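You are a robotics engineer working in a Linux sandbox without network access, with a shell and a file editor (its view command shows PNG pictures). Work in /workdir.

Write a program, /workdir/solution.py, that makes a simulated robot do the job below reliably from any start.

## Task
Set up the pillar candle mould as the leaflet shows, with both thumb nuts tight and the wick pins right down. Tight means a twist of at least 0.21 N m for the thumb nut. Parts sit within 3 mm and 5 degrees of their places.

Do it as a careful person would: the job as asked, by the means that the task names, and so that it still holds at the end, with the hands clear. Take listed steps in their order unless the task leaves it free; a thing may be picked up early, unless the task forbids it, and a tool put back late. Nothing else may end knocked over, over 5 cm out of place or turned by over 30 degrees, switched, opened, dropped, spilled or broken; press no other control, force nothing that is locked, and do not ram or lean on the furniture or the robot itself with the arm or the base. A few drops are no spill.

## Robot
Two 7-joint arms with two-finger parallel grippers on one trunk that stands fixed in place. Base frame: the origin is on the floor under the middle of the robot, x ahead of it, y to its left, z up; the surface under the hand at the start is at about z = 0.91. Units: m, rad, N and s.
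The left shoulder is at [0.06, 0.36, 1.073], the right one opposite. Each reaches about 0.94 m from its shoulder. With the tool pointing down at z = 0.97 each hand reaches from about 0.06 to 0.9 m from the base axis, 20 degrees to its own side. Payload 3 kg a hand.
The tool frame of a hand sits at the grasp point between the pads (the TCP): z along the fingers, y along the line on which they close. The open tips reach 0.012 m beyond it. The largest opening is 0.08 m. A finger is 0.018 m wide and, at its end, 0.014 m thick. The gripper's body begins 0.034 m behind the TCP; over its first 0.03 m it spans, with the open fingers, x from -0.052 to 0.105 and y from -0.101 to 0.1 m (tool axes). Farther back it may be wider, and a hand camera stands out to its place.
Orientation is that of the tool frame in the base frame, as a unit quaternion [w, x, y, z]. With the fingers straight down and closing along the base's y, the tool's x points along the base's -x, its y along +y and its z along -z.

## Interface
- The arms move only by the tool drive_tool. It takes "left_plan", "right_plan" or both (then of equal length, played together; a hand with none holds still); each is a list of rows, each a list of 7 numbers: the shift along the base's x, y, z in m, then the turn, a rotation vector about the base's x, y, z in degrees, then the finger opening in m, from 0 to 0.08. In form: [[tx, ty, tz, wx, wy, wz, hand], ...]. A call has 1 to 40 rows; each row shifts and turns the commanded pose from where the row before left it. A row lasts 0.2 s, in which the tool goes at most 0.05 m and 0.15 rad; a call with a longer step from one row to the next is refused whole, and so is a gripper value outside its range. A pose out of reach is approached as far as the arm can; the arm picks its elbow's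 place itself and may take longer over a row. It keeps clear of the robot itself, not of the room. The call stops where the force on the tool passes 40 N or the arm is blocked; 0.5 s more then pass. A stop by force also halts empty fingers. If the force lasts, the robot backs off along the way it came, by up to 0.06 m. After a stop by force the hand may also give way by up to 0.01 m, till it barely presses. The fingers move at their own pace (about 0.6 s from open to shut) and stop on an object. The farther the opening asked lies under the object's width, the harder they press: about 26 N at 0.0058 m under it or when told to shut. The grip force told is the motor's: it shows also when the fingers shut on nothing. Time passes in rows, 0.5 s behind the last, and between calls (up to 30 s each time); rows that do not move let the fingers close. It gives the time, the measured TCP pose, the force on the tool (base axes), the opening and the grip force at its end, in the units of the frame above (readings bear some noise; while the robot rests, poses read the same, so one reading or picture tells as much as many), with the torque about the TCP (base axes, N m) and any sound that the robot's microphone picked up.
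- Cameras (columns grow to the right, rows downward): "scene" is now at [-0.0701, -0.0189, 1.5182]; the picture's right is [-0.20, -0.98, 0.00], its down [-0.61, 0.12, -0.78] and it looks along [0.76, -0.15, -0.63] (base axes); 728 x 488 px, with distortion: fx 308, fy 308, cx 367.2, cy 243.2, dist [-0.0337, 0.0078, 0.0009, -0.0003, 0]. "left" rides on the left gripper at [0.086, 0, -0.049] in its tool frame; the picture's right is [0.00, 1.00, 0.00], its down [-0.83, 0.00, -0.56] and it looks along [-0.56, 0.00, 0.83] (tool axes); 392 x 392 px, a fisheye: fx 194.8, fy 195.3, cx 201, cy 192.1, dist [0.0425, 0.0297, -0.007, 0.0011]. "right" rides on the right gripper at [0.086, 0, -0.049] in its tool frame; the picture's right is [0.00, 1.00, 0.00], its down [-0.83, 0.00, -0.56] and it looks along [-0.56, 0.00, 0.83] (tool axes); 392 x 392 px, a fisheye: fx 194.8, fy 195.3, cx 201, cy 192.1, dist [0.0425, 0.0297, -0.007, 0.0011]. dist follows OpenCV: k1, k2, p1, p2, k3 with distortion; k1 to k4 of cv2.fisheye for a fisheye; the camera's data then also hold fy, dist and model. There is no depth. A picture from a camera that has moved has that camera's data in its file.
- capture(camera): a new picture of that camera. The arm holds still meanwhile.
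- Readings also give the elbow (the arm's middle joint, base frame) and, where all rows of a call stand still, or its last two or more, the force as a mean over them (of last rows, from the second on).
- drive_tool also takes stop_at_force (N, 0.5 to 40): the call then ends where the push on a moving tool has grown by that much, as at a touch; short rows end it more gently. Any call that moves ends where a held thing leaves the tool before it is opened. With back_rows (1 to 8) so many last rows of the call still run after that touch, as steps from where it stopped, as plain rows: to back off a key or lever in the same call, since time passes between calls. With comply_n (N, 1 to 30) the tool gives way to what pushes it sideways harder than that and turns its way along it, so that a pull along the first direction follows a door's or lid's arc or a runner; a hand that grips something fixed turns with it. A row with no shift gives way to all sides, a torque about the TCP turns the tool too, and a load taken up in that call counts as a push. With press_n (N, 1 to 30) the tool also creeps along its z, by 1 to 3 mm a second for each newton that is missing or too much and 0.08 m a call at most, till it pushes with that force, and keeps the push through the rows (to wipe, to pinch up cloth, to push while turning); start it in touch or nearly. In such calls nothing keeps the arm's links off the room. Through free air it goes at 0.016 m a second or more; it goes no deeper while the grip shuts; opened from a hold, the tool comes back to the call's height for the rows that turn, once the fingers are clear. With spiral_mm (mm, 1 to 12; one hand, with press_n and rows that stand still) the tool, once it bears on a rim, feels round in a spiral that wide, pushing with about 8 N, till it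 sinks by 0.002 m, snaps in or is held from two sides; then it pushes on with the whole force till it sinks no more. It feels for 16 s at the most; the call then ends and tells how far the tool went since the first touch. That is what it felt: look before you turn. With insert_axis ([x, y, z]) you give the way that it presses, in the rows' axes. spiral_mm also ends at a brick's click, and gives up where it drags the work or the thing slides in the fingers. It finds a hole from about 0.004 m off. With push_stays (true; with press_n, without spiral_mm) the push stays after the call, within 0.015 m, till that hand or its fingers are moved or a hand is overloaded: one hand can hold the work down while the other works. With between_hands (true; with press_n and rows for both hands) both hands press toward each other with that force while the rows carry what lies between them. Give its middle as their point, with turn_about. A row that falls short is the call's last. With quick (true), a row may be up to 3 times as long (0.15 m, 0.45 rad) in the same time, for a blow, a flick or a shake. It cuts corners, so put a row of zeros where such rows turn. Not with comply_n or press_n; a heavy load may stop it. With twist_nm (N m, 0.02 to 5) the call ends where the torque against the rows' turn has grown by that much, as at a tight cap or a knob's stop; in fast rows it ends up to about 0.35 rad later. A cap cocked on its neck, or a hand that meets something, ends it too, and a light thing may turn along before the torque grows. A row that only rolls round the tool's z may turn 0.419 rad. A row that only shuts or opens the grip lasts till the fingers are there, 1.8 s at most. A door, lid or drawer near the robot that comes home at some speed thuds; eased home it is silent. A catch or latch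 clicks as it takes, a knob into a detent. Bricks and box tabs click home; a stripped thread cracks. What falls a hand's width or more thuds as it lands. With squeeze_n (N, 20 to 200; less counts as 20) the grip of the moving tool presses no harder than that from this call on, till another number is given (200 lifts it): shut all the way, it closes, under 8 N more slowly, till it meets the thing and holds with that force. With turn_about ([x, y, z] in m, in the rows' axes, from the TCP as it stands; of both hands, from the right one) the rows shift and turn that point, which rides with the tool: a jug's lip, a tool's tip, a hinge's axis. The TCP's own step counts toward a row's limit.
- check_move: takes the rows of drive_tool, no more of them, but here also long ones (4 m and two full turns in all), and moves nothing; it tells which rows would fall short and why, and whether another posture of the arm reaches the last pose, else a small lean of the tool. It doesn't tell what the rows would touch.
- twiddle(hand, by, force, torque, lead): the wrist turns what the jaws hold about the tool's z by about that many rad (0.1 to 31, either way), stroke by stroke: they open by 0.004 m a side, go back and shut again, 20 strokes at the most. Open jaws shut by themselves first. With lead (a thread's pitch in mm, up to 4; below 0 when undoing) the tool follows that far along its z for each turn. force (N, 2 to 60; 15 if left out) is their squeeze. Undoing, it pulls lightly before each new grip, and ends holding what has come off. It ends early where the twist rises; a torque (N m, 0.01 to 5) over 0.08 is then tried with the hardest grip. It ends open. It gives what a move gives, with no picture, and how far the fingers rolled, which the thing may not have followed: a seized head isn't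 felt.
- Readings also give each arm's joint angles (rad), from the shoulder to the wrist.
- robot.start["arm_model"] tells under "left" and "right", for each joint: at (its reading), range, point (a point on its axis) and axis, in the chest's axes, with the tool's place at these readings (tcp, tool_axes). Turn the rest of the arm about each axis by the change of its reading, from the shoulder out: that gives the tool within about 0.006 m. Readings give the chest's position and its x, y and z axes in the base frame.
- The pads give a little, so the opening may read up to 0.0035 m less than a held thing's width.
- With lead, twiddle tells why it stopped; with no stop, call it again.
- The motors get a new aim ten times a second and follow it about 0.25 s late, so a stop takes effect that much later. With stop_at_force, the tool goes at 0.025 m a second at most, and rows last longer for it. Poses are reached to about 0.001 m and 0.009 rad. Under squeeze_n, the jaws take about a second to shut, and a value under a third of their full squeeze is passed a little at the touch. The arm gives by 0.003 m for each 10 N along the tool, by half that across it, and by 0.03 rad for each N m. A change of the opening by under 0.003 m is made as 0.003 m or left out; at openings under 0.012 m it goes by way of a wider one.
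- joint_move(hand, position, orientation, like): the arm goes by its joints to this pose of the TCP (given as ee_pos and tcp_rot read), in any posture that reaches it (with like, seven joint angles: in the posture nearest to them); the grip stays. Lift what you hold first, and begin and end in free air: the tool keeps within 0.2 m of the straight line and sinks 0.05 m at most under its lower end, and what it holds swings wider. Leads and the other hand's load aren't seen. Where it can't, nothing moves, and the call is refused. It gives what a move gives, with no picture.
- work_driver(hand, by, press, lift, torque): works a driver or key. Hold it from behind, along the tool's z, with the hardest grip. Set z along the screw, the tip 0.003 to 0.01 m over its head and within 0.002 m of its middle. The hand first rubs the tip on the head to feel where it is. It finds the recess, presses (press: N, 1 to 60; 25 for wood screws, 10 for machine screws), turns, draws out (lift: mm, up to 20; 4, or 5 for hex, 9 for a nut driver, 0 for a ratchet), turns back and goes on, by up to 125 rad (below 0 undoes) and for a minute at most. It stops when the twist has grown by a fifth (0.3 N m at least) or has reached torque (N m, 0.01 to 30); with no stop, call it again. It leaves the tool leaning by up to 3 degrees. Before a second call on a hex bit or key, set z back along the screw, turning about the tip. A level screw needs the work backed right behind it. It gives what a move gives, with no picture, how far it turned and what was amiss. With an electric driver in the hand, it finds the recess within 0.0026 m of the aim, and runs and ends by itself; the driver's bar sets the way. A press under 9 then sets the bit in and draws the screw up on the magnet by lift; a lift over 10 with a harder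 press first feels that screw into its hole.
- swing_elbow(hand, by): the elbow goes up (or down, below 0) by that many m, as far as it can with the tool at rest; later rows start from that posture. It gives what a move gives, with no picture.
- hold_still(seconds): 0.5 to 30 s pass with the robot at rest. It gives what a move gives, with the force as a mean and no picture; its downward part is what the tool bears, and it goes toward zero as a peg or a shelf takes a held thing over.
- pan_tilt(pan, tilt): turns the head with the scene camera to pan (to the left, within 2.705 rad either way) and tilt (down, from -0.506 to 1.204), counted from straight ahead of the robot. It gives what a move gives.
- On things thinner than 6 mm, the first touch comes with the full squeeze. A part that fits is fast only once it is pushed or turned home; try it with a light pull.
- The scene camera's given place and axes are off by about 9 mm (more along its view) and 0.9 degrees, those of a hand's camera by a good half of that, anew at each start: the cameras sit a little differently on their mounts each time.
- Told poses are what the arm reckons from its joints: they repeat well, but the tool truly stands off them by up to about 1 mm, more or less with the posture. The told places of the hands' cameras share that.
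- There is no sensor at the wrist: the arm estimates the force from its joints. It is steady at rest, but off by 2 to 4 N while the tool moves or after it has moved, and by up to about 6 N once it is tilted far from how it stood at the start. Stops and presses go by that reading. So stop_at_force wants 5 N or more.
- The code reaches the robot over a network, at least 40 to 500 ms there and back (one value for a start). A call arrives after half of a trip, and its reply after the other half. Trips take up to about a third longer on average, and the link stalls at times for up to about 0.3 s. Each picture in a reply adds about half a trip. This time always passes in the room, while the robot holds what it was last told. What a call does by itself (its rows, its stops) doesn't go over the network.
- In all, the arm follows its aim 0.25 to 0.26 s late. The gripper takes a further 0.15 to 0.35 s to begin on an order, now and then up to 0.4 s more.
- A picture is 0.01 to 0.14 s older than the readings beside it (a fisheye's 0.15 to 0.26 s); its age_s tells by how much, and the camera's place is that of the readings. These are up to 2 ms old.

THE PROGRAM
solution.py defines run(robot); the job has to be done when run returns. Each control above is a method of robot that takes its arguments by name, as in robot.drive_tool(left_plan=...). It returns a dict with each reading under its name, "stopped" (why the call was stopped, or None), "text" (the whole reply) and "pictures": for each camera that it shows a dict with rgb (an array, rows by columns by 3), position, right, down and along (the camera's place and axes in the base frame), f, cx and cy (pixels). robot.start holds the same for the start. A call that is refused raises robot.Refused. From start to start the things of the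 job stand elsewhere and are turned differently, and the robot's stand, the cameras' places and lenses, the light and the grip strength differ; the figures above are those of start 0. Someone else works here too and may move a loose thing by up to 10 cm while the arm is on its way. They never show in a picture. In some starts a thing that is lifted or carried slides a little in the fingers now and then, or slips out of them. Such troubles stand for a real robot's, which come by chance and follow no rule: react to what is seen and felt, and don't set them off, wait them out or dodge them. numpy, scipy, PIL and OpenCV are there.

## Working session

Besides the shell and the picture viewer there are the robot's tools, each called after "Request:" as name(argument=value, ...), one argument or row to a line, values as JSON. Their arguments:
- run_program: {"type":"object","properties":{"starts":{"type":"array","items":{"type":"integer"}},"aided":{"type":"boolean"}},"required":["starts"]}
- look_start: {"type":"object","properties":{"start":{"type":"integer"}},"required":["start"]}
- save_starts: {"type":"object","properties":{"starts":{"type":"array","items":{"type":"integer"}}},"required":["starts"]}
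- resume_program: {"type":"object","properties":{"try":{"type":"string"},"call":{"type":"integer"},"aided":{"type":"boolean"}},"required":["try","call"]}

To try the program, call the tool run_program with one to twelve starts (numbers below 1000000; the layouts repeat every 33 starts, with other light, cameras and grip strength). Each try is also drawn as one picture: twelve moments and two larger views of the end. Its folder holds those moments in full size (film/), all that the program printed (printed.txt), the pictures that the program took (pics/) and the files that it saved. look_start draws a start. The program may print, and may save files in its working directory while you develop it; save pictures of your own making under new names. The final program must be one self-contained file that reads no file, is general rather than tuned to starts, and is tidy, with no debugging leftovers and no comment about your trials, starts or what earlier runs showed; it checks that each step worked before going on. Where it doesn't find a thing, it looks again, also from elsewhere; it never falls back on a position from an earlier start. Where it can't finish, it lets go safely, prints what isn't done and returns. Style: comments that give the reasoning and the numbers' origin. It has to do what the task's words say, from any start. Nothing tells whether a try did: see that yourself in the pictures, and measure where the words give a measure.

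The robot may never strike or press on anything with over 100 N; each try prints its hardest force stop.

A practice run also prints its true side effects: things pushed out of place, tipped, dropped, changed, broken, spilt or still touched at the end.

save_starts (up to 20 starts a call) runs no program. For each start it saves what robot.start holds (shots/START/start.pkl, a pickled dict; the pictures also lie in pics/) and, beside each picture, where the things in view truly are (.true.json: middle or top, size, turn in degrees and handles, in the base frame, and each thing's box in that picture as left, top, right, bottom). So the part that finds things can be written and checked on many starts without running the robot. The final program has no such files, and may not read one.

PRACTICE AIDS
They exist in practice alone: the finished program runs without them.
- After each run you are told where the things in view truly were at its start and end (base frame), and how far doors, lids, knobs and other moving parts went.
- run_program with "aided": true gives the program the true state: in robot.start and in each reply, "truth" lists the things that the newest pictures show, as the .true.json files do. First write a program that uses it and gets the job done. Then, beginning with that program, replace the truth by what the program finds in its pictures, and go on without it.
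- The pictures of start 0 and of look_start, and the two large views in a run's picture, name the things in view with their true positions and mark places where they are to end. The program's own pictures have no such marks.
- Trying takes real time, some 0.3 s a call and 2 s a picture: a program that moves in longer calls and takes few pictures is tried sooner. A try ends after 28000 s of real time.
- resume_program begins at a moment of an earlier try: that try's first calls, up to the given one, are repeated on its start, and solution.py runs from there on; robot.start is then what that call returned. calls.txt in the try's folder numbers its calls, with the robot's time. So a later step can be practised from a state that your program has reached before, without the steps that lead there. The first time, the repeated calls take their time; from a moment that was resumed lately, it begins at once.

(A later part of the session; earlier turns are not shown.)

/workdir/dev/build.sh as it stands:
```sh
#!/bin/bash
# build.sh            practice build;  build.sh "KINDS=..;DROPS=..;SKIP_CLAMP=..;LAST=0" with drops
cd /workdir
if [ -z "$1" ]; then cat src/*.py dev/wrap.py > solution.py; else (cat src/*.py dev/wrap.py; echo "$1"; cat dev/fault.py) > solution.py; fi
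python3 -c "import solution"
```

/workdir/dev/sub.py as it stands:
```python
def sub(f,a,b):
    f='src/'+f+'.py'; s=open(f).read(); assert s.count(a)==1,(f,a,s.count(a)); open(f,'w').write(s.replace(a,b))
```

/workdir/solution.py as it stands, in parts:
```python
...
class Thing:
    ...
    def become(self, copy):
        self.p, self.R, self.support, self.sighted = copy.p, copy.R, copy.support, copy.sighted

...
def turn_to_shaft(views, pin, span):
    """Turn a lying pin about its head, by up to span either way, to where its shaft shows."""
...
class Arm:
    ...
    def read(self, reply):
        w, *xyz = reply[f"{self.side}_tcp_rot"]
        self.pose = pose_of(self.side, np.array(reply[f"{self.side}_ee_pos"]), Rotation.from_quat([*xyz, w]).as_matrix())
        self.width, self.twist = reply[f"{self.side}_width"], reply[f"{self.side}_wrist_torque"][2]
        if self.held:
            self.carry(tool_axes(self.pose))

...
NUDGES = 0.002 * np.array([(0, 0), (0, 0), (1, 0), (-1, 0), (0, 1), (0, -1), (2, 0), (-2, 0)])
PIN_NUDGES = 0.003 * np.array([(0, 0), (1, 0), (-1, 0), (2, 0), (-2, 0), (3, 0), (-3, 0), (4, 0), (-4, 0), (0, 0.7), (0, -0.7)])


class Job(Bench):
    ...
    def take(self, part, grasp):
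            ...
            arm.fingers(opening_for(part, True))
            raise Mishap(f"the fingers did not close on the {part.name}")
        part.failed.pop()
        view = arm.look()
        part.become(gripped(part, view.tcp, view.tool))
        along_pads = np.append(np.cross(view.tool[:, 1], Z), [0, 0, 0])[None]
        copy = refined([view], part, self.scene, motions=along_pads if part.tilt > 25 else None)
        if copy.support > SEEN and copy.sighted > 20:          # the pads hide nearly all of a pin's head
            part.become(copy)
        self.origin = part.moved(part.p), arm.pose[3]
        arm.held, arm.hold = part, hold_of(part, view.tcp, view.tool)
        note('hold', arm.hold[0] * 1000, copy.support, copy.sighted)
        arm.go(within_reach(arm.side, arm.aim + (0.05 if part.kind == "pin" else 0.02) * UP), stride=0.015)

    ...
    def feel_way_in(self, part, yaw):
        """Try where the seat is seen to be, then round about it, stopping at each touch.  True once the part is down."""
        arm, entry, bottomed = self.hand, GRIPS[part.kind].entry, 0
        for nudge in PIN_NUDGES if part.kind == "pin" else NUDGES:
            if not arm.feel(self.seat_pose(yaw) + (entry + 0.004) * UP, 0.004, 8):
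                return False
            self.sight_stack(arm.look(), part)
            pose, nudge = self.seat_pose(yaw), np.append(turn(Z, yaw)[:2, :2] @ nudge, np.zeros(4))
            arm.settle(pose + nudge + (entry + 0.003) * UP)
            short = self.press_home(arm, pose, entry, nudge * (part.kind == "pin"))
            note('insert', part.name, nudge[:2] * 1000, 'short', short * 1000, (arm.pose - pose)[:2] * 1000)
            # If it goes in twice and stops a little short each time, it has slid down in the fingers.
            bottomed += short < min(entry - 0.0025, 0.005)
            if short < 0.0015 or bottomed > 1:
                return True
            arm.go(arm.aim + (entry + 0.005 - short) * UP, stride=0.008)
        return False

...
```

```bash
cd /workdir && cat > /tmp/ed.py <<'EOF'
exec(open('dev/sub.py').read())
sub('60_job', '''PIN_NUDGES = 0.003 * np.array([(0, 0), (1, 0), (-1, 0), (2, 0), (-2, 0), (3, 0), (-3, 0), (4, 0), (-4, 0), (0, 0.7), (0, -0.7)])
''', '''PIN_NUDGES = np.array([(x, y) for y, most in ((0, 4), (1, 2), (-1, 2), (2, 1), (-2, 1))
                       for x in sorted(range(-most, most + 1), key=abs)]) * [0.003, 0.0025]
''')
sub('60_job', '''            part.become(copy)
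        self.origin =''', '''            part.become(copy)
        if part.kind == "pin" and part.tilt > 25:              # the pads do not square up so short a head
            turn_to_shaft([view], part, 6)
        self.origin =''')
sub('60_job', '''            bottomed += short < min(entry - 0.0025, 0.005)
            if short < 0.0015 or bottomed > 1:
''', '''            # A pin drops the last few mm by itself; held at a slant, the fingertips meet the bar first.
            bottomed += short < min(entry - 0.0025, 0.005)
            if short < (0.008 if part.kind == "pin" else 0.0015) or bottomed > 1:
''')
EOF
python3 /tmp/ed.py && dev/build.sh && python3 -c "
import solution as s; print((s.PIN_NUDGES*1000).tolist())" && ls runs | tail -30
```

```text
[[0.0, 0.0], [-3.0, 0.0], [3.0, 0.0], [-6.0, 0.0], [6.0, 0.0], [-9.000000000000002, 0.0], [9.000000000000002, 0.0], [-12.0, 0.0], [12.0, 0.0], [0.0, 2.5], [-3.0, 2.5], [3.0, 2.5], [-6.0, 2.5], [6.0, 2.5], [0.0, -2.5], [-3.0, -2.5], [3.0, -2.5], [-6.0, -2.5], [6.0, -2.5], [0.0, 5.0], [-3.0, 5.0], [3.0, 5.0], [0.0, -5.0], [-3.0, -5.0], [3.0, -5.0]]
023_start16
023_start17
023_start18
023_start19
023_start20
023_start21
023_start22
023_start23
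023_start24
024_start18
025_start26
026_start33
026_start36
026_start38
026_start40
026_start41
026_start53
026_start54
026_start59
026_start60
026_start65
027_start101
027_start102
027_start103
027_start104
028_start0
029_start105
029_start108
029_start109
029_start111
```

Request:
run_program(
  starts=[200,201,202,203,204,205,206,207,208,209,210],
)

```text
start 200: the program ran to its end; ended at 1458 s after 814 calls; force stops 0; side effects: none; picture: runs/030_start200/film.png
truly, at the start (base frame, m): mould plate middle [0.646, -0.159, 0.978], turned -73.0 degrees; red silicone cone middle [0.787, -0.258, 0.922], turned 56.0 degrees; narrow mould tube middle [0.767, -0.073, 0.95], turned -150.0 degrees; yellow silicone cone middle [0.83, 0.119, 0.922], turned -94.0 degrees; medium mould tube middle [0.655, 0.137, 0.95], turned 91.0 degrees; blue silicone cone middle [0.519, -0.016, 0.922], turned -9.0 degrees; wide mould tube middle [0.698, 0.028, 0.95], turned -10.0 degrees; clamp bar middle [0.512, -0.446, 0.916], turned 94.0 degrees; wick pin middle [0.678, -0.372, 0.977], turned 7.0 degrees; wick pin middle [0.684, -0.421, 0.977], turned 7.0 degrees; wick pin middle [0.689, -0.463, 0.977], turned 7.0 degrees; thumb nut middle [0.524, -0.288, 0.917], turned 15.0 degrees; thumb nut middle [0.577, -0.354, 0.917], turned -16.0 degrees; pin holder middle [0.684, -0.419, 0.932], turned -83.0 degrees
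truly, at the end (base frame, m): mould plate middle [0.645, -0.158, 0.978], turned -73.0 degrees; red silicone cone middle [0.626, -0.097, 0.934], turned -38.0 degrees; narrow mould tube middle [0.626, -0.097, 0.976], turned 54.0 degrees; yellow silicone cone middle [0.644, -0.158, 0.934], turned -7.0 degrees; medium mould tube middle [0.644, -0.158, 0.976], turned 0.0 degrees; blue silicone cone middle [0.664, -0.219, 0.934], turned -25.0 degrees; wide mould tube middle [0.665, -0.22, 0.976], turned -52.0 degrees; clamp bar middle [0.645, -0.158, 1.022], turned -73.0 degrees; wick pin middle [0.626, -0.098, 0.987], turned 108.0 degrees; wick pin middle [0.664, -0.22, 0.987], turned 108.0 degrees; wick pin middle [0.645, -0.159, 0.987], turned 107.0 degrees; thumb nut middle [0.676, -0.259, 1.035], turned 1.0 degrees; thumb nut middle [0.613, -0.057, 1.035], turned 29.0 degrees; pin holder middle [0.684, -0.418, 0.932], turned -83.0 degrees
truly, parts that move: sink unit cupboard door turns from 0 (shut) to 94 (open) degrees: 0 at the start, 0 to 0 on the way, 0 at the end
Trying again: the bar is not where it was.
Trying again: the bar does not go in.
Trying again: the plate is not where it was.
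The nuts hold 0.44 and 0.35 N m.
The mould is set up.

start 201: the program ran to its end; ended at 1096 s after 640 calls; force stops 0; side effects: none; picture: runs/030_start201/film.png
truly, at the start (base frame, m): mould plate middle [0.649, -0.193, 0.978], turned -91.0 degrees; red silicone cone middle [0.8, 0.037, 0.922], turned -22.0 degrees; narrow mould tube middle [0.875, -0.007, 0.95], turned 170.0 degrees; yellow silicone cone middle [0.558, 0.135, 0.922], turned 21.0 degrees; medium mould tube middle [0.654, -0.02, 0.95], turned -176.0 degrees; blue silicone cone middle [0.549, 0.0, 0.922], turned 153.0 degrees; wide mould tube middle [0.75, -0.194, 0.95], turned -152.0 degrees; clamp bar middle [0.54, -0.202, 0.916], turned 77.0 degrees; wick pin middle [0.727, -0.363, 0.977], turned 17.0 degrees; wick pin middle [0.742, -0.41, 0.977], turned 17.0 degrees; wick pin middle [0.755, -0.451, 0.977], turned 17.0 degrees; thumb nut middle [0.612, -0.399, 0.917], turned 37.0 degrees; thumb nut middle [0.595, -0.52, 0.917], turned -143.0 degrees; pin holder middle [0.742, -0.409, 0.932], turned -73.0 degrees
truly, at the end (base frame, m): mould plate middle [0.648, -0.193, 0.978], turned -92.0 degrees; red silicone cone middle [0.649, -0.128, 0.934], turned 87.0 degrees; narrow mould tube middle [0.649, -0.128, 0.976], turned 35.0 degrees; yellow silicone cone middle [0.648, -0.193, 0.934], turned -32.0 degrees; medium mould tube middle [0.648, -0.193, 0.976], turned -170.0 degrees; blue silicone cone middle [0.646, -0.257, 0.934], turned 99.0 degrees; wide mould tube middle [0.646, -0.257, 0.976], turned -127.0 degrees; clamp bar middle [0.648, -0.192, 1.022], turned 88.0 degrees; wick pin middle [0.648, -0.193, 0.987], turned 89.0 degrees; wick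 pin middle [0.646, -0.257, 0.987], turned 88.0 degrees; wick pin middle [0.65, -0.129, 0.987], turned 89.0 degrees; thumb nut middle [0.651, -0.087, 1.035], turned 59.0 degrees; thumb nut middle [0.645, -0.299, 1.035], turned -123.0 degrees
truly, parts that move: sink unit cupboard door turns from 0 (shut) to 94 (open) degrees: 0 at the start, 0 to 0 on the way, 0 at the end
Trying again: the narrow tube is not where it was.
The nuts hold 0.27 and 0.29 N m.
The mould is set up.

start 202: the program ran to its end; ended at 1292 s after 789 calls; force stops 0; side effects: none; picture: runs/030_start202/film.png
truly, at the start (base frame, m): mould plate middle [0.702, -0.189, 0.978], turned 121.0 degrees; red silicone cone middle [0.666, 0.046, 0.922], turned 126.0 degrees; narrow mould tube middle [0.849, 0.094, 0.95], turned 164.0 degrees; yellow silicone cone middle [0.751, 0.056, 0.922], turned 142.0 degrees; medium mould tube middle [0.536, 0.169, 0.95], turned -44.0 degrees; blue silicone cone middle [0.528, 0.004, 0.922], turned 159.0 degrees; wide mould tube middle [0.668, 0.133, 0.95], turned -170.0 degrees; clamp bar middle [0.52, -0.219, 0.916], turned -87.0 degrees; wick pin middle [0.629, -0.361, 0.977], turned 0.0 degrees; wick pin middle [0.629, -0.411, 0.977], turned 0.0 degrees; wick pin middle [0.63, -0.453, 0.977], turned 0.0 degrees; thumb nut middle [0.566, -0.417, 0.917], turned 4.0 degrees; thumb nut middle [0.554, -0.506, 0.917], turned 163.0 degrees; pin holder middle [0.629, -0.409, 0.932], turned -90.0 degrees
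truly, at the end (base frame, m): mould plate middle [0.699, -0.195, 0.978], turned 119.0 degrees; red silicone cone middle [0.73, -0.251, 0.934], turned 130.0 degrees; narrow mould tube middle [0.73, -0.252, 0.976], turned -75.0 degrees; yellow silicone cone middle [0.699, -0.196, 0.934], turned 44.0 degrees; medium mould tube middle [0.699, -0.195, 0.976], turned -67.0 degrees; blue silicone cone middle [0.668, -0.139, 0.934], turned 47.0 degrees; wide mould tube middle [0.668, -0.139, 0.976], turned -3.0 degrees; clamp bar middle [0.699, -0.195, 1.022], turned -61.0 degrees; wick pin middle [0.699, -0.195, 0.987], turned 119.0 degrees; wick pin middle [0.667, -0.139, 0.987], turned 118.0 degrees; wick pin middle [0.73, -0.252, 0.987], turned 118.0 degrees; thumb nut middle [0.648, -0.102, 1.035], turned 50.0 degrees; thumb nut middle [0.75, -0.288, 1.035], turned -174.0 degrees; pin holder middle [0.63, -0.407, 0.932], turned -90.0 degrees
truly, parts that move: sink unit cupboard door turns from 0 (shut) to 94 (open) degrees: 0 at the start, 0 to 0 on the way, 0 at the end
Trying again: the narrow cone is not where it was.
Trying again: the nut does not go in.
The nuts hold 0.43 and 0.31 N m.
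The mould is set up.

start 203: the program ran to its end; ended at 1146 s after 635 calls; force stops 0; side effects: none; picture: runs/030_start203/film.png
truly, at the start (base frame, m): mould plate middle [0.691, -0.153, 0.978], turned 90.0 degrees; red silicone cone middle [0.762, 0.054, 0.922], turned -12.0 degrees; narrow mould tube middle [0.598, 0.104, 0.95], turned -140.0 degrees; yellow silicone cone middle [0.841, 0.078, 0.922], turned 81.0 degrees; medium mould tube middle [0.784, -0.101, 0.95], turned 65.0 degrees; blue silicone cone middle [0.578, 0.012, 0.922], turned 64.0 degrees; wide mould tube middle [0.737, 0.129, 0.95], turned -85.0 degrees; clamp bar middle [0.531, -0.192, 0.916], turned -83.0 degrees; wick pin middle [0.701, -0.391, 0.977], turned -17.0 degrees; wick pin middle [0.687, -0.439, 0.977], turned -17.0 degrees; wick pin middle [0.674, -0.479, 0.977], turned -17.0 degrees; thumb nut middle [0.668, -0.321, 0.917], turned 32.0 degrees; thumb nut middle [0.561, -0.466, 0.917], turned -111.0 degrees; pin holder middle [0.687, -0.437, 0.932], turned -107.0 degrees
truly, at the end (base frame, m): mould plate middle [0.691, -0.153, 0.978], turned 89.0 degrees; red silicone cone middle [0.691, -0.217, 0.934], turned -130.0 degrees; narrow mould tube middle [0.691, -0.217, 0.976], turned -169.0 degrees; yellow silicone cone middle [0.692, -0.154, 0.934], turned 72.0 degrees; medium mould tube middle [0.692, -0.154, 0.976], turned -4.0 degrees; blue silicone cone middle [0.692, -0.089, 0.934], turned 87.0 degrees; wide mould tube middle [0.692, -0.089, 0.976], turned 14.0 degrees; clamp bar middle [0.692, -0.154, 1.022], turned -91.0 degrees; wick pin middle [0.692, -0.154, 0.987], turned 90.0 degrees; wick pin middle [0.691, -0.218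, 0.987], turned 90.0 degrees; wick pin middle [0.693, -0.09, 0.987], turned 89.0 degrees; thumb nut middle [0.692, -0.047, 1.035], turned 33.0 degrees; thumb nut middle [0.69, -0.259, 1.035], turned -90.0 degrees; pin holder middle [0.688, -0.433, 0.932], turned -107.0 degrees
truly, parts that move: sink unit cupboard door turns from 0 (shut) to 94 (open) degrees: 0 at the start, 0 to 0 on the way, 0 at the end
The nuts hold 0.29 and 0.42 N m.
The mould is set up.

start 204: the program ran to its end; ended at 972 s after 621 calls; force stops 0; side effects: none; picture: runs/030_start204/film.png
truly, at the start (base frame, m): mould plate middle [0.653, -0.189, 0.978], turned -87.0 degrees; red silicone cone middle [0.772, -0.209, 0.922], turned 86.0 degrees; narrow mould tube middle [0.642, 0.07, 0.95], turned 154.0 degrees; yellow silicone cone middle [0.784, 0.097, 0.922], turned 133.0 degrees; medium mould tube middle [0.523, 0.125, 0.95], turned 148.0 degrees; blue silicone cone middle [0.561, 0.039, 0.922], turned -87.0 degrees; wide mould tube middle [0.613, 0.154, 0.95], turned -130.0 degrees; clamp bar middle [0.52, -0.163, 0.916], turned -97.0 degrees; wick pin middle [0.706, -0.374, 0.977], turned -7.0 degrees; wick pin middle [0.7, -0.423, 0.977], turned -7.0 degrees; wick pin middle [0.694, -0.465, 0.977], turned -7.0 degrees; thumb nut middle [0.519, -0.377, 0.917], turned -11.0 degrees; thumb nut middle [0.701, -0.54, 0.917], turned -42.0 degrees; pin holder middle [0.7, -0.421, 0.932], turned -97.0 degrees
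truly, at the end (base frame, m): mould plate middle [0.652, -0.19, 0.978], turned -87.0 degrees; red silicone cone middle [0.649, -0.126, 0.934], turned -11.0 degrees; narrow mould tube middle [0.649, -0.126, 0.976], turned 23.0 degrees; yellow silicone cone middle [0.653, -0.19, 0.934], turned 9.0 degrees; medium mould tube middle [0.653, -0.191, 0.976], turned 144.0 degrees; blue silicone cone middle [0.656, -0.254, 0.934], turned 88.0 degrees; wide mould tube middle [0.656, -0.254, 0.976], turned 152.0 degrees; clamp bar middle [0.653, -0.19, 1.022], turned -87.0 degrees; wick pin middle [0.65, -0.127, 0.987], turned 93.0 degrees; wick pin middle [0.656, -0.254, 0.987], turned 93.0 degrees; wick pin middle [0.653, -0.191, 0.987], turned 93.0 degrees; thumb nut middle [0.647, -0.084, 1.035], turned 15.0 degrees; thumb nut middle [0.657, -0.296, 1.035], turned 40.0 degrees
truly, parts that move: sink unit cupboard door turns from 0 (shut) to 94 (open) degrees: 0 at the start, 0 to 0 on the way, 0 at the end
Trying again: the medium tube is not where it was.
Trying again: the medium tube does not go in.
The nuts hold 0.44 and 0.52 N m.
The mould is set up.

start 205: the program ran to its end; ended at 1149 s after 702 calls; force stops 0; side effects: none; picture: runs/030_start205/film.png
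truly, at the start (base frame, m): mould plate middle [0.634, -0.15, 0.978], turned 84.0 degrees; red silicone cone middle [0.766, -0.094, 0.922], turned -138.0 degrees; narrow mould tube middle [0.776, 0.006, 0.95], turned 143.0 degrees; yellow silicone cone middle [0.932, 0.071, 0.922], turned -50.0 degrees; medium mould tube middle [0.669, 0.048, 0.95], turned 70.0 degrees; blue silicone cone middle [0.567, 0.048, 0.922], turned -9.0 degrees; wide mould tube middle [0.703, 0.141, 0.95], turned -176.0 degrees; clamp bar middle [0.514, -0.202, 0.916], turned -90.0 degrees; wick pin middle [0.775, -0.296, 0.977], turned -23.0 degrees; wick pin middle [0.755, -0.342, 0.977], turned -23.0 degrees; wick pin middle [0.738, -0.38, 0.977], turned -23.0 degrees; thumb nut middle [0.603, -0.317, 0.917], turned 141.0 degrees; thumb nut middle [0.654, -0.513, 0.917], turned 147.0 degrees; pin holder middle [0.756, -0.34, 0.932], turned -113.0 degrees
truly, at the end (base frame, m): mould plate middle [0.633, -0.151, 0.978], turned 83.0 degrees; red silicone cone middle [0.626, -0.215, 0.934], turned 174.0 degrees; narrow mould tube middle [0.626, -0.215, 0.976], turned -13.0 degrees; yellow silicone cone middle [0.633, -0.151, 0.934], turned -23.0 degrees; medium mould tube middle [0.633, -0.151, 0.976], turned 35.0 degrees; blue silicone cone middle [0.641, -0.087, 0.934], turned -81.0 degrees; wide mould tube middle [0.641, -0.087, 0.976], turned 36.0 degrees; clamp bar middle [0.633, -0.152, 1.022], turned -97.0 degrees; wick pin middle [0.641, -0.088, 0.987], turned -97.0 degrees; wick pin middle [0.625, -0.215, 0.987], turned 82.0 degrees; wick pin middle [0.632, -0.152, 0.987], turned 83.0 degrees; thumb nut middle [0.621, -0.256, 1.035], turned -99.0 degrees; thumb nut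 middle [0.646, -0.046, 1.035], turned 175.0 degrees
truly, parts that move: sink unit cupboard door turns from 0 (shut) to 94 (open) degrees: 0 at the start, 0 to 0 on the way, 0 at the end
Trying again: the narrow tube slipped out of the fingers.
The nuts hold 0.50 and 0.35 N m.
The mould is set up.

start 206: the program ran to its end; ended at 1005 s after 588 calls; force stops 0; side effects: none; picture: runs/030_start206/film.png
truly, at the start (base frame, m): mould plate middle [0.699, -0.174, 0.978], turned 136.0 degrees; red silicone cone middle [0.633, 0.086, 0.922], turned -154.0 degrees; narrow mould tube middle [0.74, 0.0, 0.95], turned 98.0 degrees; yellow silicone cone middle [0.744, 0.115, 0.922], turned 45.0 degrees; medium mould tube middle [0.946, 0.124, 0.95], turned 165.0 degrees; blue silicone cone middle [0.657, -0.01, 0.922], turned -5.0 degrees; wide mould tube middle [0.543, 0.088, 0.95], turned 33.0 degrees; clamp bar middle [0.535, -0.155, 0.916], turned -85.0 degrees; wick pin middle [0.755, -0.36, 0.977], turned -32.0 degrees; wick pin middle [0.729, -0.402, 0.977], turned -31.0 degrees; wick pin middle [0.707, -0.439, 0.977], turned -31.0 degrees; thumb nut middle [0.6, -0.353, 0.917], turned 22.0 degrees; thumb nut middle [0.531, -0.432, 0.917], turned -96.0 degrees; pin holder middle [0.73, -0.401, 0.932], turned -121.0 degrees
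truly, at the end (base frame, m): mould plate middle [0.7, -0.176, 0.978], turned 134.0 degrees; red silicone cone middle [0.743, -0.223, 0.934], turned -97.0 degrees; narrow mould tube middle [0.743, -0.223, 0.976], turned 56.0 degrees; yellow silicone cone middle [0.699, -0.177, 0.934], turned -80.0 degrees; medium mould tube middle [0.699, -0.177, 0.976], turned 39.0 degrees; blue silicone cone middle [0.655, -0.13, 0.934], turned -152.0 degrees; wide mould tube middle [0.655, -0.13, 0.976], turned -63.0 degrees; clamp bar middle [0.7, -0.177, 1.022], turned -47.0 degrees; wick pin middle [0.744, -0.223, 0.987], turned 133.0 degrees; wick pin middle [0.699, -0.177, 0.987], turned 133.0 degrees; wick pin middle [0.655, -0.13, 0.987], turned 134.0 degrees; thumb nut middle [0.773, -0.253, 1.035], turned 42.0 degrees; thumb nut middle [0.626, -0.1, 1.035], turned -78.0 degrees
truly, parts that move: sink unit cupboard door turns from 0 (shut) to 94 (open) degrees: 0 at the start, 0 to 0 on the way, 0 at the end
The nuts hold 0.60 and 0.50 N m.
The mould is set up.

start 207: the program ran to its end; ended at 989 s after 683 calls; force stops 1, the hardest at 40 N; side effects: none; picture: runs/030_start207/film.png
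truly, at the start (base frame, m): mould plate middle [0.695, -0.197, 0.978], turned -87.0 degrees; red silicone cone middle [0.679, 0.021, 0.922], turned -116.0 degrees; narrow mould tube middle [0.503, -0.041, 0.95], turned 16.0 degrees; yellow silicone cone middle [0.779, -0.007, 0.922], turned -159.0 degrees; medium mould tube middle [0.532, 0.144, 0.95], turned -10.0 degrees; blue silicone cone middle [0.583, 0.017, 0.922], turned -162.0 degrees; wide mould tube middle [0.652, 0.17, 0.95], turned 108.0 degrees; clamp bar middle [0.537, -0.238, 0.916], turned -103.0 degrees; wick pin middle [0.767, -0.381, 0.977], turned -34.0 degrees; wick pin middle [0.739, -0.422, 0.977], turned -34.0 degrees; wick pin middle [0.716, -0.458, 0.977], turned -34.0 degrees; thumb nut middle [0.618, -0.413, 0.917], turned -159.0 degrees; thumb nut middle [0.628, -0.521, 0.917], turned 129.0 degrees; pin holder middle [0.74, -0.421, 0.932], turned -124.0 degrees
truly, at the end (base frame, m): mould plate middle [0.696, -0.195, 0.978], turned -88.0 degrees; red silicone cone middle [0.694, -0.131, 0.934], turned 112.0 degrees; narrow mould tube middle [0.694, -0.13, 0.976], turned -113.0 degrees; yellow silicone cone middle [0.697, -0.194, 0.934], turned 108.0 degrees; medium mould tube middle [0.697, -0.194, 0.976], turned -42.0 degrees; blue silicone cone middle [0.699, -0.258, 0.934], turned 180.0 degrees; wide mould tube middle [0.7, -0.259, 0.976], turned -53.0 degrees; clamp bar middle [0.697, -0.195, 1.022], turned -87.0 degrees; wick pin middle [0.7, -0.259, 0.987], turned -87.0 degrees; wick pin middle [0.697, -0.195, 0.987], turned 92.0 degrees; wick pin middle [0.695, -0.131, 0.987], turned 92.0 degrees; thumb nut middle [0.692, -0.089, 1.035], turned -151.0 degrees; thumb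 nut middle [0.701, -0.301, 1.035], turned 2.0 degrees
truly, parts that move: sink unit cupboard door turns from 0 (shut) to 94 (open) degrees: 0 at the start, 0 to 0 on the way, 0 at the end
The nuts hold 0.53 and 0.49 N m.
The mould is set up.

start 208: the program ran to its end; ended at 1013 s after 657 calls; force stops 0; side effects: none; picture: runs/030_start208/film.png
truly, at the start (base frame, m): mould plate middle [0.678, -0.175, 0.978], turned -90.0 degrees; red silicone cone middle [0.655, 0.013, 0.922], turned -30.0 degrees; narrow mould tube middle [0.587, 0.109, 0.95], turned 39.0 degrees; yellow silicone cone middle [0.797, -0.203, 0.922], turned 62.0 degrees; medium mould tube middle [0.704, 0.148, 0.95], turned -163.0 degrees; blue silicone cone middle [0.572, 0.026, 0.922], turned 108.0 degrees; wide mould tube middle [0.749, 0.06, 0.95], turned -51.0 degrees; clamp bar middle [0.525, -0.197, 0.916], turned -81.0 degrees; wick pin middle [0.763, -0.386, 0.977], turned 11.0 degrees; wick pin middle [0.772, -0.435, 0.977], turned 11.0 degrees; wick pin middle [0.78, -0.477, 0.977], turned 11.0 degrees; thumb nut middle [0.635, -0.36, 0.917], turned -159.0 degrees; thumb nut middle [0.563, -0.493, 0.917], turned 153.0 degrees; pin holder middle [0.772, -0.433, 0.932], turned -79.0 degrees
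truly, at the end (base frame, m): mould plate middle [0.674, -0.178, 0.978], turned -92.0 degrees; red silicone cone middle [0.676, -0.114, 0.934], turned 118.0 degrees; narrow mould tube middle [0.676, -0.113, 0.976], turned -99.0 degrees; yellow silicone cone middle [0.674, -0.177, 0.934], turned -3.0 degrees; medium mould tube middle [0.674, -0.177, 0.976], turned 105.0 degrees; blue silicone cone middle [0.672, -0.242, 0.934], turned -44.0 degrees; wide mould tube middle [0.672, -0.242, 0.976], turned 159.0 degrees; clamp bar middle [0.675, -0.178, 1.022], turned -92.0 degrees; wick pin middle [0.673, -0.242, 0.987], turned 88.0 degrees; wick pin middle [0.676, -0.114, 0.987], turned -91.0 degrees; wick pin middle [0.675, -0.178, 0.987], turned -91.0 degrees; thumb nut middle [0.677, -0.072, 1.035], turned -129.0 degrees; thumb nut middle [0.671, -0.284, 1.035], turned 53.0 degrees
truly, parts that move: sink unit cupboard door turns from 0 (shut) to 94 (open) degrees: 0 at the start, 0 to 0 on the way, 0 at the end
Trying again: the medium tube is not where it was.
Trying again: the plate is not where it was.
The nuts hold 0.68 and 0.69 N m.
The mould is set up.

start 209: the program ran to its end; ended at 956 s after 634 calls; force stops 0; side effects: none; picture: runs/030_start209/film.png
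truly, at the start (base frame, m): mould plate middle [0.685, -0.192, 0.978], turned -90.0 degrees; red silicone cone middle [0.762, -0.017, 0.922], turned -120.0 degrees; narrow mould tube middle [0.781, -0.097, 0.95], turned 97.0 degrees; yellow silicone cone middle [0.576, -0.117, 0.922], turned -168.0 degrees; medium mould tube middle [0.579, 0.14, 0.95], turned 66.0 degrees; blue silicone cone middle [0.595, 0.03, 0.922], turned -62.0 degrees; wide mould tube middle [0.692, 0.064, 0.95], turned -168.0 degrees; clamp bar middle [0.521, -0.436, 0.916], turned 89.0 degrees; wick pin middle [0.747, -0.377, 0.977], turned -14.0 degrees; wick pin middle [0.735, -0.426, 0.977], turned -14.0 degrees; wick pin middle [0.725, -0.467, 0.977], turned -14.0 degrees; thumb nut middle [0.595, -0.225, 0.917], turned 98.0 degrees; thumb nut middle [0.636, -0.471, 0.917], turned -1.0 degrees
truly, at the end (base frame, m): mould plate middle [0.686, -0.193, 0.978], turned -91.0 degrees; red silicone cone middle [0.687, -0.128, 0.934], turned -145.0 degrees; narrow mould tube middle [0.687, -0.128, 0.976], turned -84.0 degrees; yellow silicone cone middle [0.685, -0.193, 0.934], turned -171.0 degrees; medium mould tube middle [0.685, -0.193, 0.976], turned 36.0 degrees; blue silicone cone middle [0.685, -0.256, 0.934], turned -62.0 degrees; wide mould tube middle [0.686, -0.257, 0.976], turned 112.0 degrees; clamp bar middle [0.686, -0.192, 1.022], turned 89.0 degrees; wick pin middle [0.686, -0.193, 0.987], turned 89.0 degrees; wick pin middle [0.687, -0.129, 0.987], turned 89.0 degrees; wick pin middle [0.686, -0.256, 0.987], turned 90.0 degrees; thumb nut middle [0.684, -0.299, 1.035], turned 123.0 degrees; thumb nut middle [0.687, -0.087, 1.035], turned 32.0 degrees
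truly, parts that move: sink unit cupboard door turns from 0 (shut) to 94 (open) degrees: 0 at the start, 0 to 0 on the way, 0 at the end
Trying again: the nut is not where it was.
The nuts hold 0.44 and 0.26 N m.
The mould is set up.

start 210: the program ran to its end; ended at 1068 s after 618 calls; force stops 0; side effects: none; picture: runs/030_start210/film.png
truly, at the start (base frame, m): mould plate middle [0.749, -0.144, 0.978], turned 90.0 degrees; red silicone cone middle [0.646, -0.075, 0.922], turned 172.0 degrees; narrow mould tube middle [0.774, 0.032, 0.95], turned 76.0 degrees; yellow silicone cone middle [0.642, -0.164, 0.922], turned -48.0 degrees; medium mould tube middle [0.498, 0.027, 0.95], turned 28.0 degrees; blue silicone cone middle [0.601, 0.038, 0.922], turned -115.0 degrees; wide mould tube middle [0.669, 0.138, 0.95], turned 31.0 degrees; clamp bar middle [0.556, -0.182, 0.916], turned -86.0 degrees; wick pin middle [0.69, -0.383, 0.977], turned 20.0 degrees; wick pin middle [0.707, -0.429, 0.977], turned 20.0 degrees; wick pin middle [0.721, -0.469, 0.977], turned 20.0 degrees; thumb nut middle [0.627, -0.244, 0.917], turned -21.0 degrees; thumb nut middle [0.658, -0.54, 0.917], turned 157.0 degrees; pin holder middle [0.706, -0.428, 0.932], turned -70.0 degrees
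truly, at the end (base frame, m): mould plate middle [0.747, -0.143, 0.978], turned 89.0 degrees; red silicone cone middle [0.747, -0.207, 0.934], turned 165.0 degrees; narrow mould tube middle [0.747, -0.207, 0.976], turned -81.0 degrees; yellow silicone cone middle [0.747, -0.144, 0.934], turned -42.0 degrees; medium mould tube middle [0.748, -0.143, 0.976], turned 5.0 degrees; blue silicone cone middle [0.748, -0.079, 0.934], turned 127.0 degrees; wide mould tube middle [0.748, -0.08, 0.976], turned 156.0 degrees; clamp bar middle [0.747, -0.143, 1.022], turned -91.0 degrees; wick pin middle [0.747, -0.143, 0.987], turned -91.0 degrees; wick pin middle [0.746, -0.208, 0.987], turned 89.0 degrees; wick pin middle [0.748, -0.079, 0.987], turned -91.0 degrees; thumb nut middle [0.746, -0.249, 1.035], turned -23.0 degrees; thumb nut middle [0.748, -0.037, 1.035], turned -157.0 degrees
truly, parts that move: sink unit cupboard door turns from 0 (shut) to 94 (open) degrees: 0 at the start, 0 to 0 on the way, 0 at the end
The nuts hold 0.51 and 0.39 N m.
The mould is set up.
```

```bash
cd /workdir; for s in 200; do echo == $s; grep -n "MISHAP" runs/030_start$s/notes.txt; awk '/MISHAP/{c++} c>=1' runs/030_start$s/notes.txt | head -120 | cut -c1-170; done
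```

```text
== 200
80: 411.3 #214 MISHAP the bar is not where it was
115: 590.1 #315 MISHAP the bar does not go in
205:1159.0 #644 MISHAP the plate is not where it was
 411.3 #214 MISHAP the bar is not where it was
 431.9 #223 find stack 0.5571 [-0.7339,-0.7625,0.] 0.1598
 431.9 #223 identify bar 0.99/450t0* 0.51/357t0 0.45/500t0 0.00/499t0
 467.2 #235 identify bar 0.72/589t0* 0.71/354t0 0.68/390t0 0.02/486t0
 467.2 #235 closer bar 0.9462 558 [0.5068,-0.5248,0.916] 0
 478.1 #238 sight bar [-0.5624,0.3645] 0.6939 147
 482.2 #241 sight bar [-0.0684,-0.0525] 0.7576 99
 490.6 #246 grip bar right 0.01 [94.9849,10.,0.] 0.0198
 490.6 #247 hold [-2.7085,0.1437,15.261] 0.6456 79
 499.1 #251 held bar [0.0282,0.0771,-0.] 0.6329 79 0.0198
 499.1 #251 stack [0.0249,0.3778] 0.1911 0.5486 175
 502.0 #253 stack [0.1104,0.008] -0.004945 0.7011 174
 510.7 #258 stop stopped in row 6 (right hand): the force on the tool changed 
 510.7 #258 insert bar [0.,0.] short 30.4 [0.5069,-0.0458]
 513.2 #261 stack [0.0559,-0.1205] -0.0281 0.6927 179
 521.8 #266 stop stopped in row 6 (right hand): the force on the tool changed 
 521.8 #266 insert bar [0.,0.] short 30.5 [-0.249,-0.0251]
 524.4 #269 stack [-0.0257,0.02] -0.02503 0.6592 179
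 533.2 #274 stop stopped in row 6 (right hand): the force on the tool changed 
 533.2 #274 insert bar [-0.5773,1.9149] short 30.3 [-0.4234,2.2549]
 535.8 #277 stack [0.2408,-0.1871] 0.1028 0.6348 178
 544.3 #282 stop stopped in row 5 (right hand): the force on the tool changed 
 544.3 #282 insert bar [0.5773,-1.9149] short 30.3 [0.6358,-1.7583]
 546.9 #285 stack [-0.0465,0.3409] -0.04704 0.6313 179
 555.4 #290 stop stopped in row 5 (right hand): the force on the tool changed 
 555.4 #290 insert bar [-1.9149,-0.5773] short 30.5 [-1.9177,-0.699]
 558.0 #293 stack [0.0117,-0.3188] -0.07483 0.6369 179
 566.5 #298 stop stopped in row 6 (right hand): the force on the tool changed 
 566.5 #298 insert bar [1.9149,0.5773] short 30.4 [2.0706,0.42]
 569.0 #301 stack [-0.184,0.0514] 0.0129 0.6893 177
 577.7 #306 stop stopped in row 6 (right hand): the force on the tool changed 
 577.7 #306 insert bar [-1.1546,3.8297] short 30.3 [-0.8454,4.1686]
 580.4 #309 stack [0.2013,-0.1313] 0.03408 0.6966 178
 589.0 #314 stop stopped in row 6 (right hand): the force on the tool changed 
 589.0 #314 insert bar [1.1546,-3.8297] short 30.4 [1.1533,-3.8002]
 590.1 #315 MISHAP the bar does not go in
 603.2 #320 stop stopped in row 4 (right hand): the force on the tool changed 
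 603.2 #320 set down bar [0.5057,-0.5246,0.91] 0 0.0002001
 607.1 #323 sight bar [-0.5608,6.2444] 0.9833 120
 626.9 #332 find stack 0.5646 [0.2627,0.5109,0.] -0.8088
 635.6 #334 sight bar [-0.2711,-0.08] 0.911 146
 639.8 #337 sight bar [-0.1058,0.3883] 0.9074 108
 648.3 #342 grip bar right 0.01 [95.1411,10.,0.] 0.0199
 648.3 #343 hold [-2.9379,0.1418,15.525] 0.9024 82
 659.4 #347 held bar [-0.0199,0.0467,-0.] 0.9024 82 0.0199
 659.4 #347 stack [-0.3477,-0.45] 0.9504 0.6316 175
 662.4 #349 stack [-0.2382,0.2515] -0.06202 0.7181 184
 675.6 #356 insert bar [0.,0.] short 0.001256 [0.0171,-0.3479]
 679.9 #359 stack [0.0971,-0.0315] 0.08364 0.8431 408
 679.9 #359 PLACED bar 0.5596 0.9412 119
 686.4 #361 sight nut [0.0937,0.2243] 1 66
 690.8 #364 sight nut [0.9816,0.5692] 1 79
 699.1 #369 grip nut right 0.01 [29.7156,0.,0.] 0.0287
 699.1 #370 hold [0.9843,0.2451,13.5928] 1 36
 706.6 #374 held nut [-0.0291,-0.046,0.] 1 36 0.0287
 706.6 #374 stack [-0.0506,0.2752] 0.2265 0.6934 349
 709.5 #376 stack [-0.1527,-0.3005] -0.003284 0.6989 372
 720.6 #382 insert nut [0.,0.] short 0.4011 [0.4144,1.4261]
 724.8 #385 stack [-0.4015,0.5031] -0.2543 0.7159 345
 724.8 #385 PLACED nut 0.809 0.9508 61
 730.0 #387 sight nut [0.0954,0.1157] 1 65
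 734.3 #390 sight nut [0.3182,0.5834] 1 79
 743.2 #395 grip nut right 0.01 [53.8704,0.,0.] 0.029
 743.2 #396 hold [-0.0306,0.2061,13.8005] 1 37
 750.1 #400 held nut [-0.0512,-0.0014,0.] 1 37 0.029
 750.1 #400 stack [-0.0007,-0.3827] 0.2783 0.5988 334
 753.1 #402 stack [-0.0522,0.1267] -0.06014 0.5665 316
 764.5 #408 insert nut [0.,0.] short 0.3999 [-0.1541,0.543]
 768.3 #411 stack [-0.5953,-0.0136] -0.05308 0.6631 374
 768.3 #411 PLACED nut 0.04812 0.8833 60
 775.3 #413 stack [0.9363,-0.6681] -0.03643 0.7299 411
 778.8 #415 stack [-0.1139,-0.3159] 0.153 0.644 421
 778.8 #415 nut 0 7.22 0.8861 79 296
 787.8 #419 stroke 296 0.01 0.1736
 795.2 #423 stack [-0.1604,-0.1223] 0.0394 0.647 421
 795.2 #423 nut 0 6.328 0.8734 79 296
 803.7 #427 stroke 296 -0.04 -0.6097
 810.8 #431 stack [-0.1538,0.271] 0.1271 0.6302 421
 810.8 #431 nut 0 5.133 0.8987 79 296
 819.3 #435 stroke 296 0.11 -0.1959
 826.2 #439 stack [-0.5167,-0.0012] 0.02494 0.6654 421
 826.2 #439 nut 0 4.031 0.8875 80 296
 835.3 #443 stroke 296 0 -0.1592
 842.7 #447 stack [-0.4558,-0.0944] 0.1544 0.6443 420
 842.7 #447 nut 0 2.949 0.9 80 296
 851.8 #451 stroke 296 0.18 -0.2516
 859.3 #455 stack [-0.5419,-0.3624] 0.183 0.6333 421
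 859.3 #455 nut 0 1.746 0.9367 79 296
 865.4 #459 stack [-0.1184,0.4478] -0.07395 0.7702 396
 868.9 #461 stack [0.1912,0.0232] -0.2612 0.6742 396
 868.9 #461 nut 1 7.737 0.9625 80 296
 877.7 #465 stroke 296 0.19 -0.2859
 884.6 #469 stack [-0.2394,0.0468] 0.3022 0.6743 393
 884.6 #469 nut 1 6.773 0.85 80 296
 893.0 #473 stroke 296 0.05 -0.3194
 899.9 #477 stack [0.2212,0.0101] 0.01567 0.6667 393
 899.9 #477 nut 1 5.809 0.8875 80 296
 908.2 #481 stroke 296 0 -0.3347
 915.1 #485 stack [-0.0532,-0.1712] 0.003613 0.6803 391
 915.1 #485 nut 1 4.668 0.875 80 296
 924.5 #489 stroke 296 -0.04 -0.3328
 932.2 #493 stack [-0.0442,0.0211] 0.02287 0.6478 389
 932.2 #493 nut 1 3.671 0.875 80 296
 940.8 #497 stroke 296 0.03 -0.318
 947.6 #501 stack [-0.0814,-0.0547] 0.07233 0.6531 392
 947.6 #501 nut 1 2.596 0.8 80 296
 956.8 #505 stroke 296 0.1 -0.1591
 964.6 #509 stack [0.1972,0.0892] 0.005872 0.6538 390
 964.6 #509 nut 1 1.566 0.825 80 296
 968.9 #513 stack [-0.0082,-0.1475] 0.01615 0.6513 390
 968.9 #513 nut 1 1.46 0.8481 79 296
 994.3 #531 wind 1 20 None 0/16 -0/16 6/16 -8/16 -8/16 -16/16 -3/16 -6/16 -10/16 0/16 -11/16 3/16 -12/16 -4/16 -1/16
 999.4 #534 stack [0.2318,0.2028] 0.1206 0.6735 392
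 999.4 #534 nut 1 0.9273 0.85 80 296
1015.5 #545 wind 1 20 140 0/12 -3/12 7/12 -8/12 2/10 0/10 19/12 1/15
1023.2 #548 stack [-0.0002,-0.9076] 0.1306 0.6895 409
1026.8 #550 stack [-0.0536,0.3317] -0.1835 0.661 410
1026.8 #550 nut 0 1.594 0.95 80 296
1044.1 #561 wind 0 20 140 0/16 -3/15 -6/15 -2/15 -3/15 -2/15 -2/15 31/21
1051.3 #564 stack [-0.3345,-0.6807] 0.09945 0.6854 410
```

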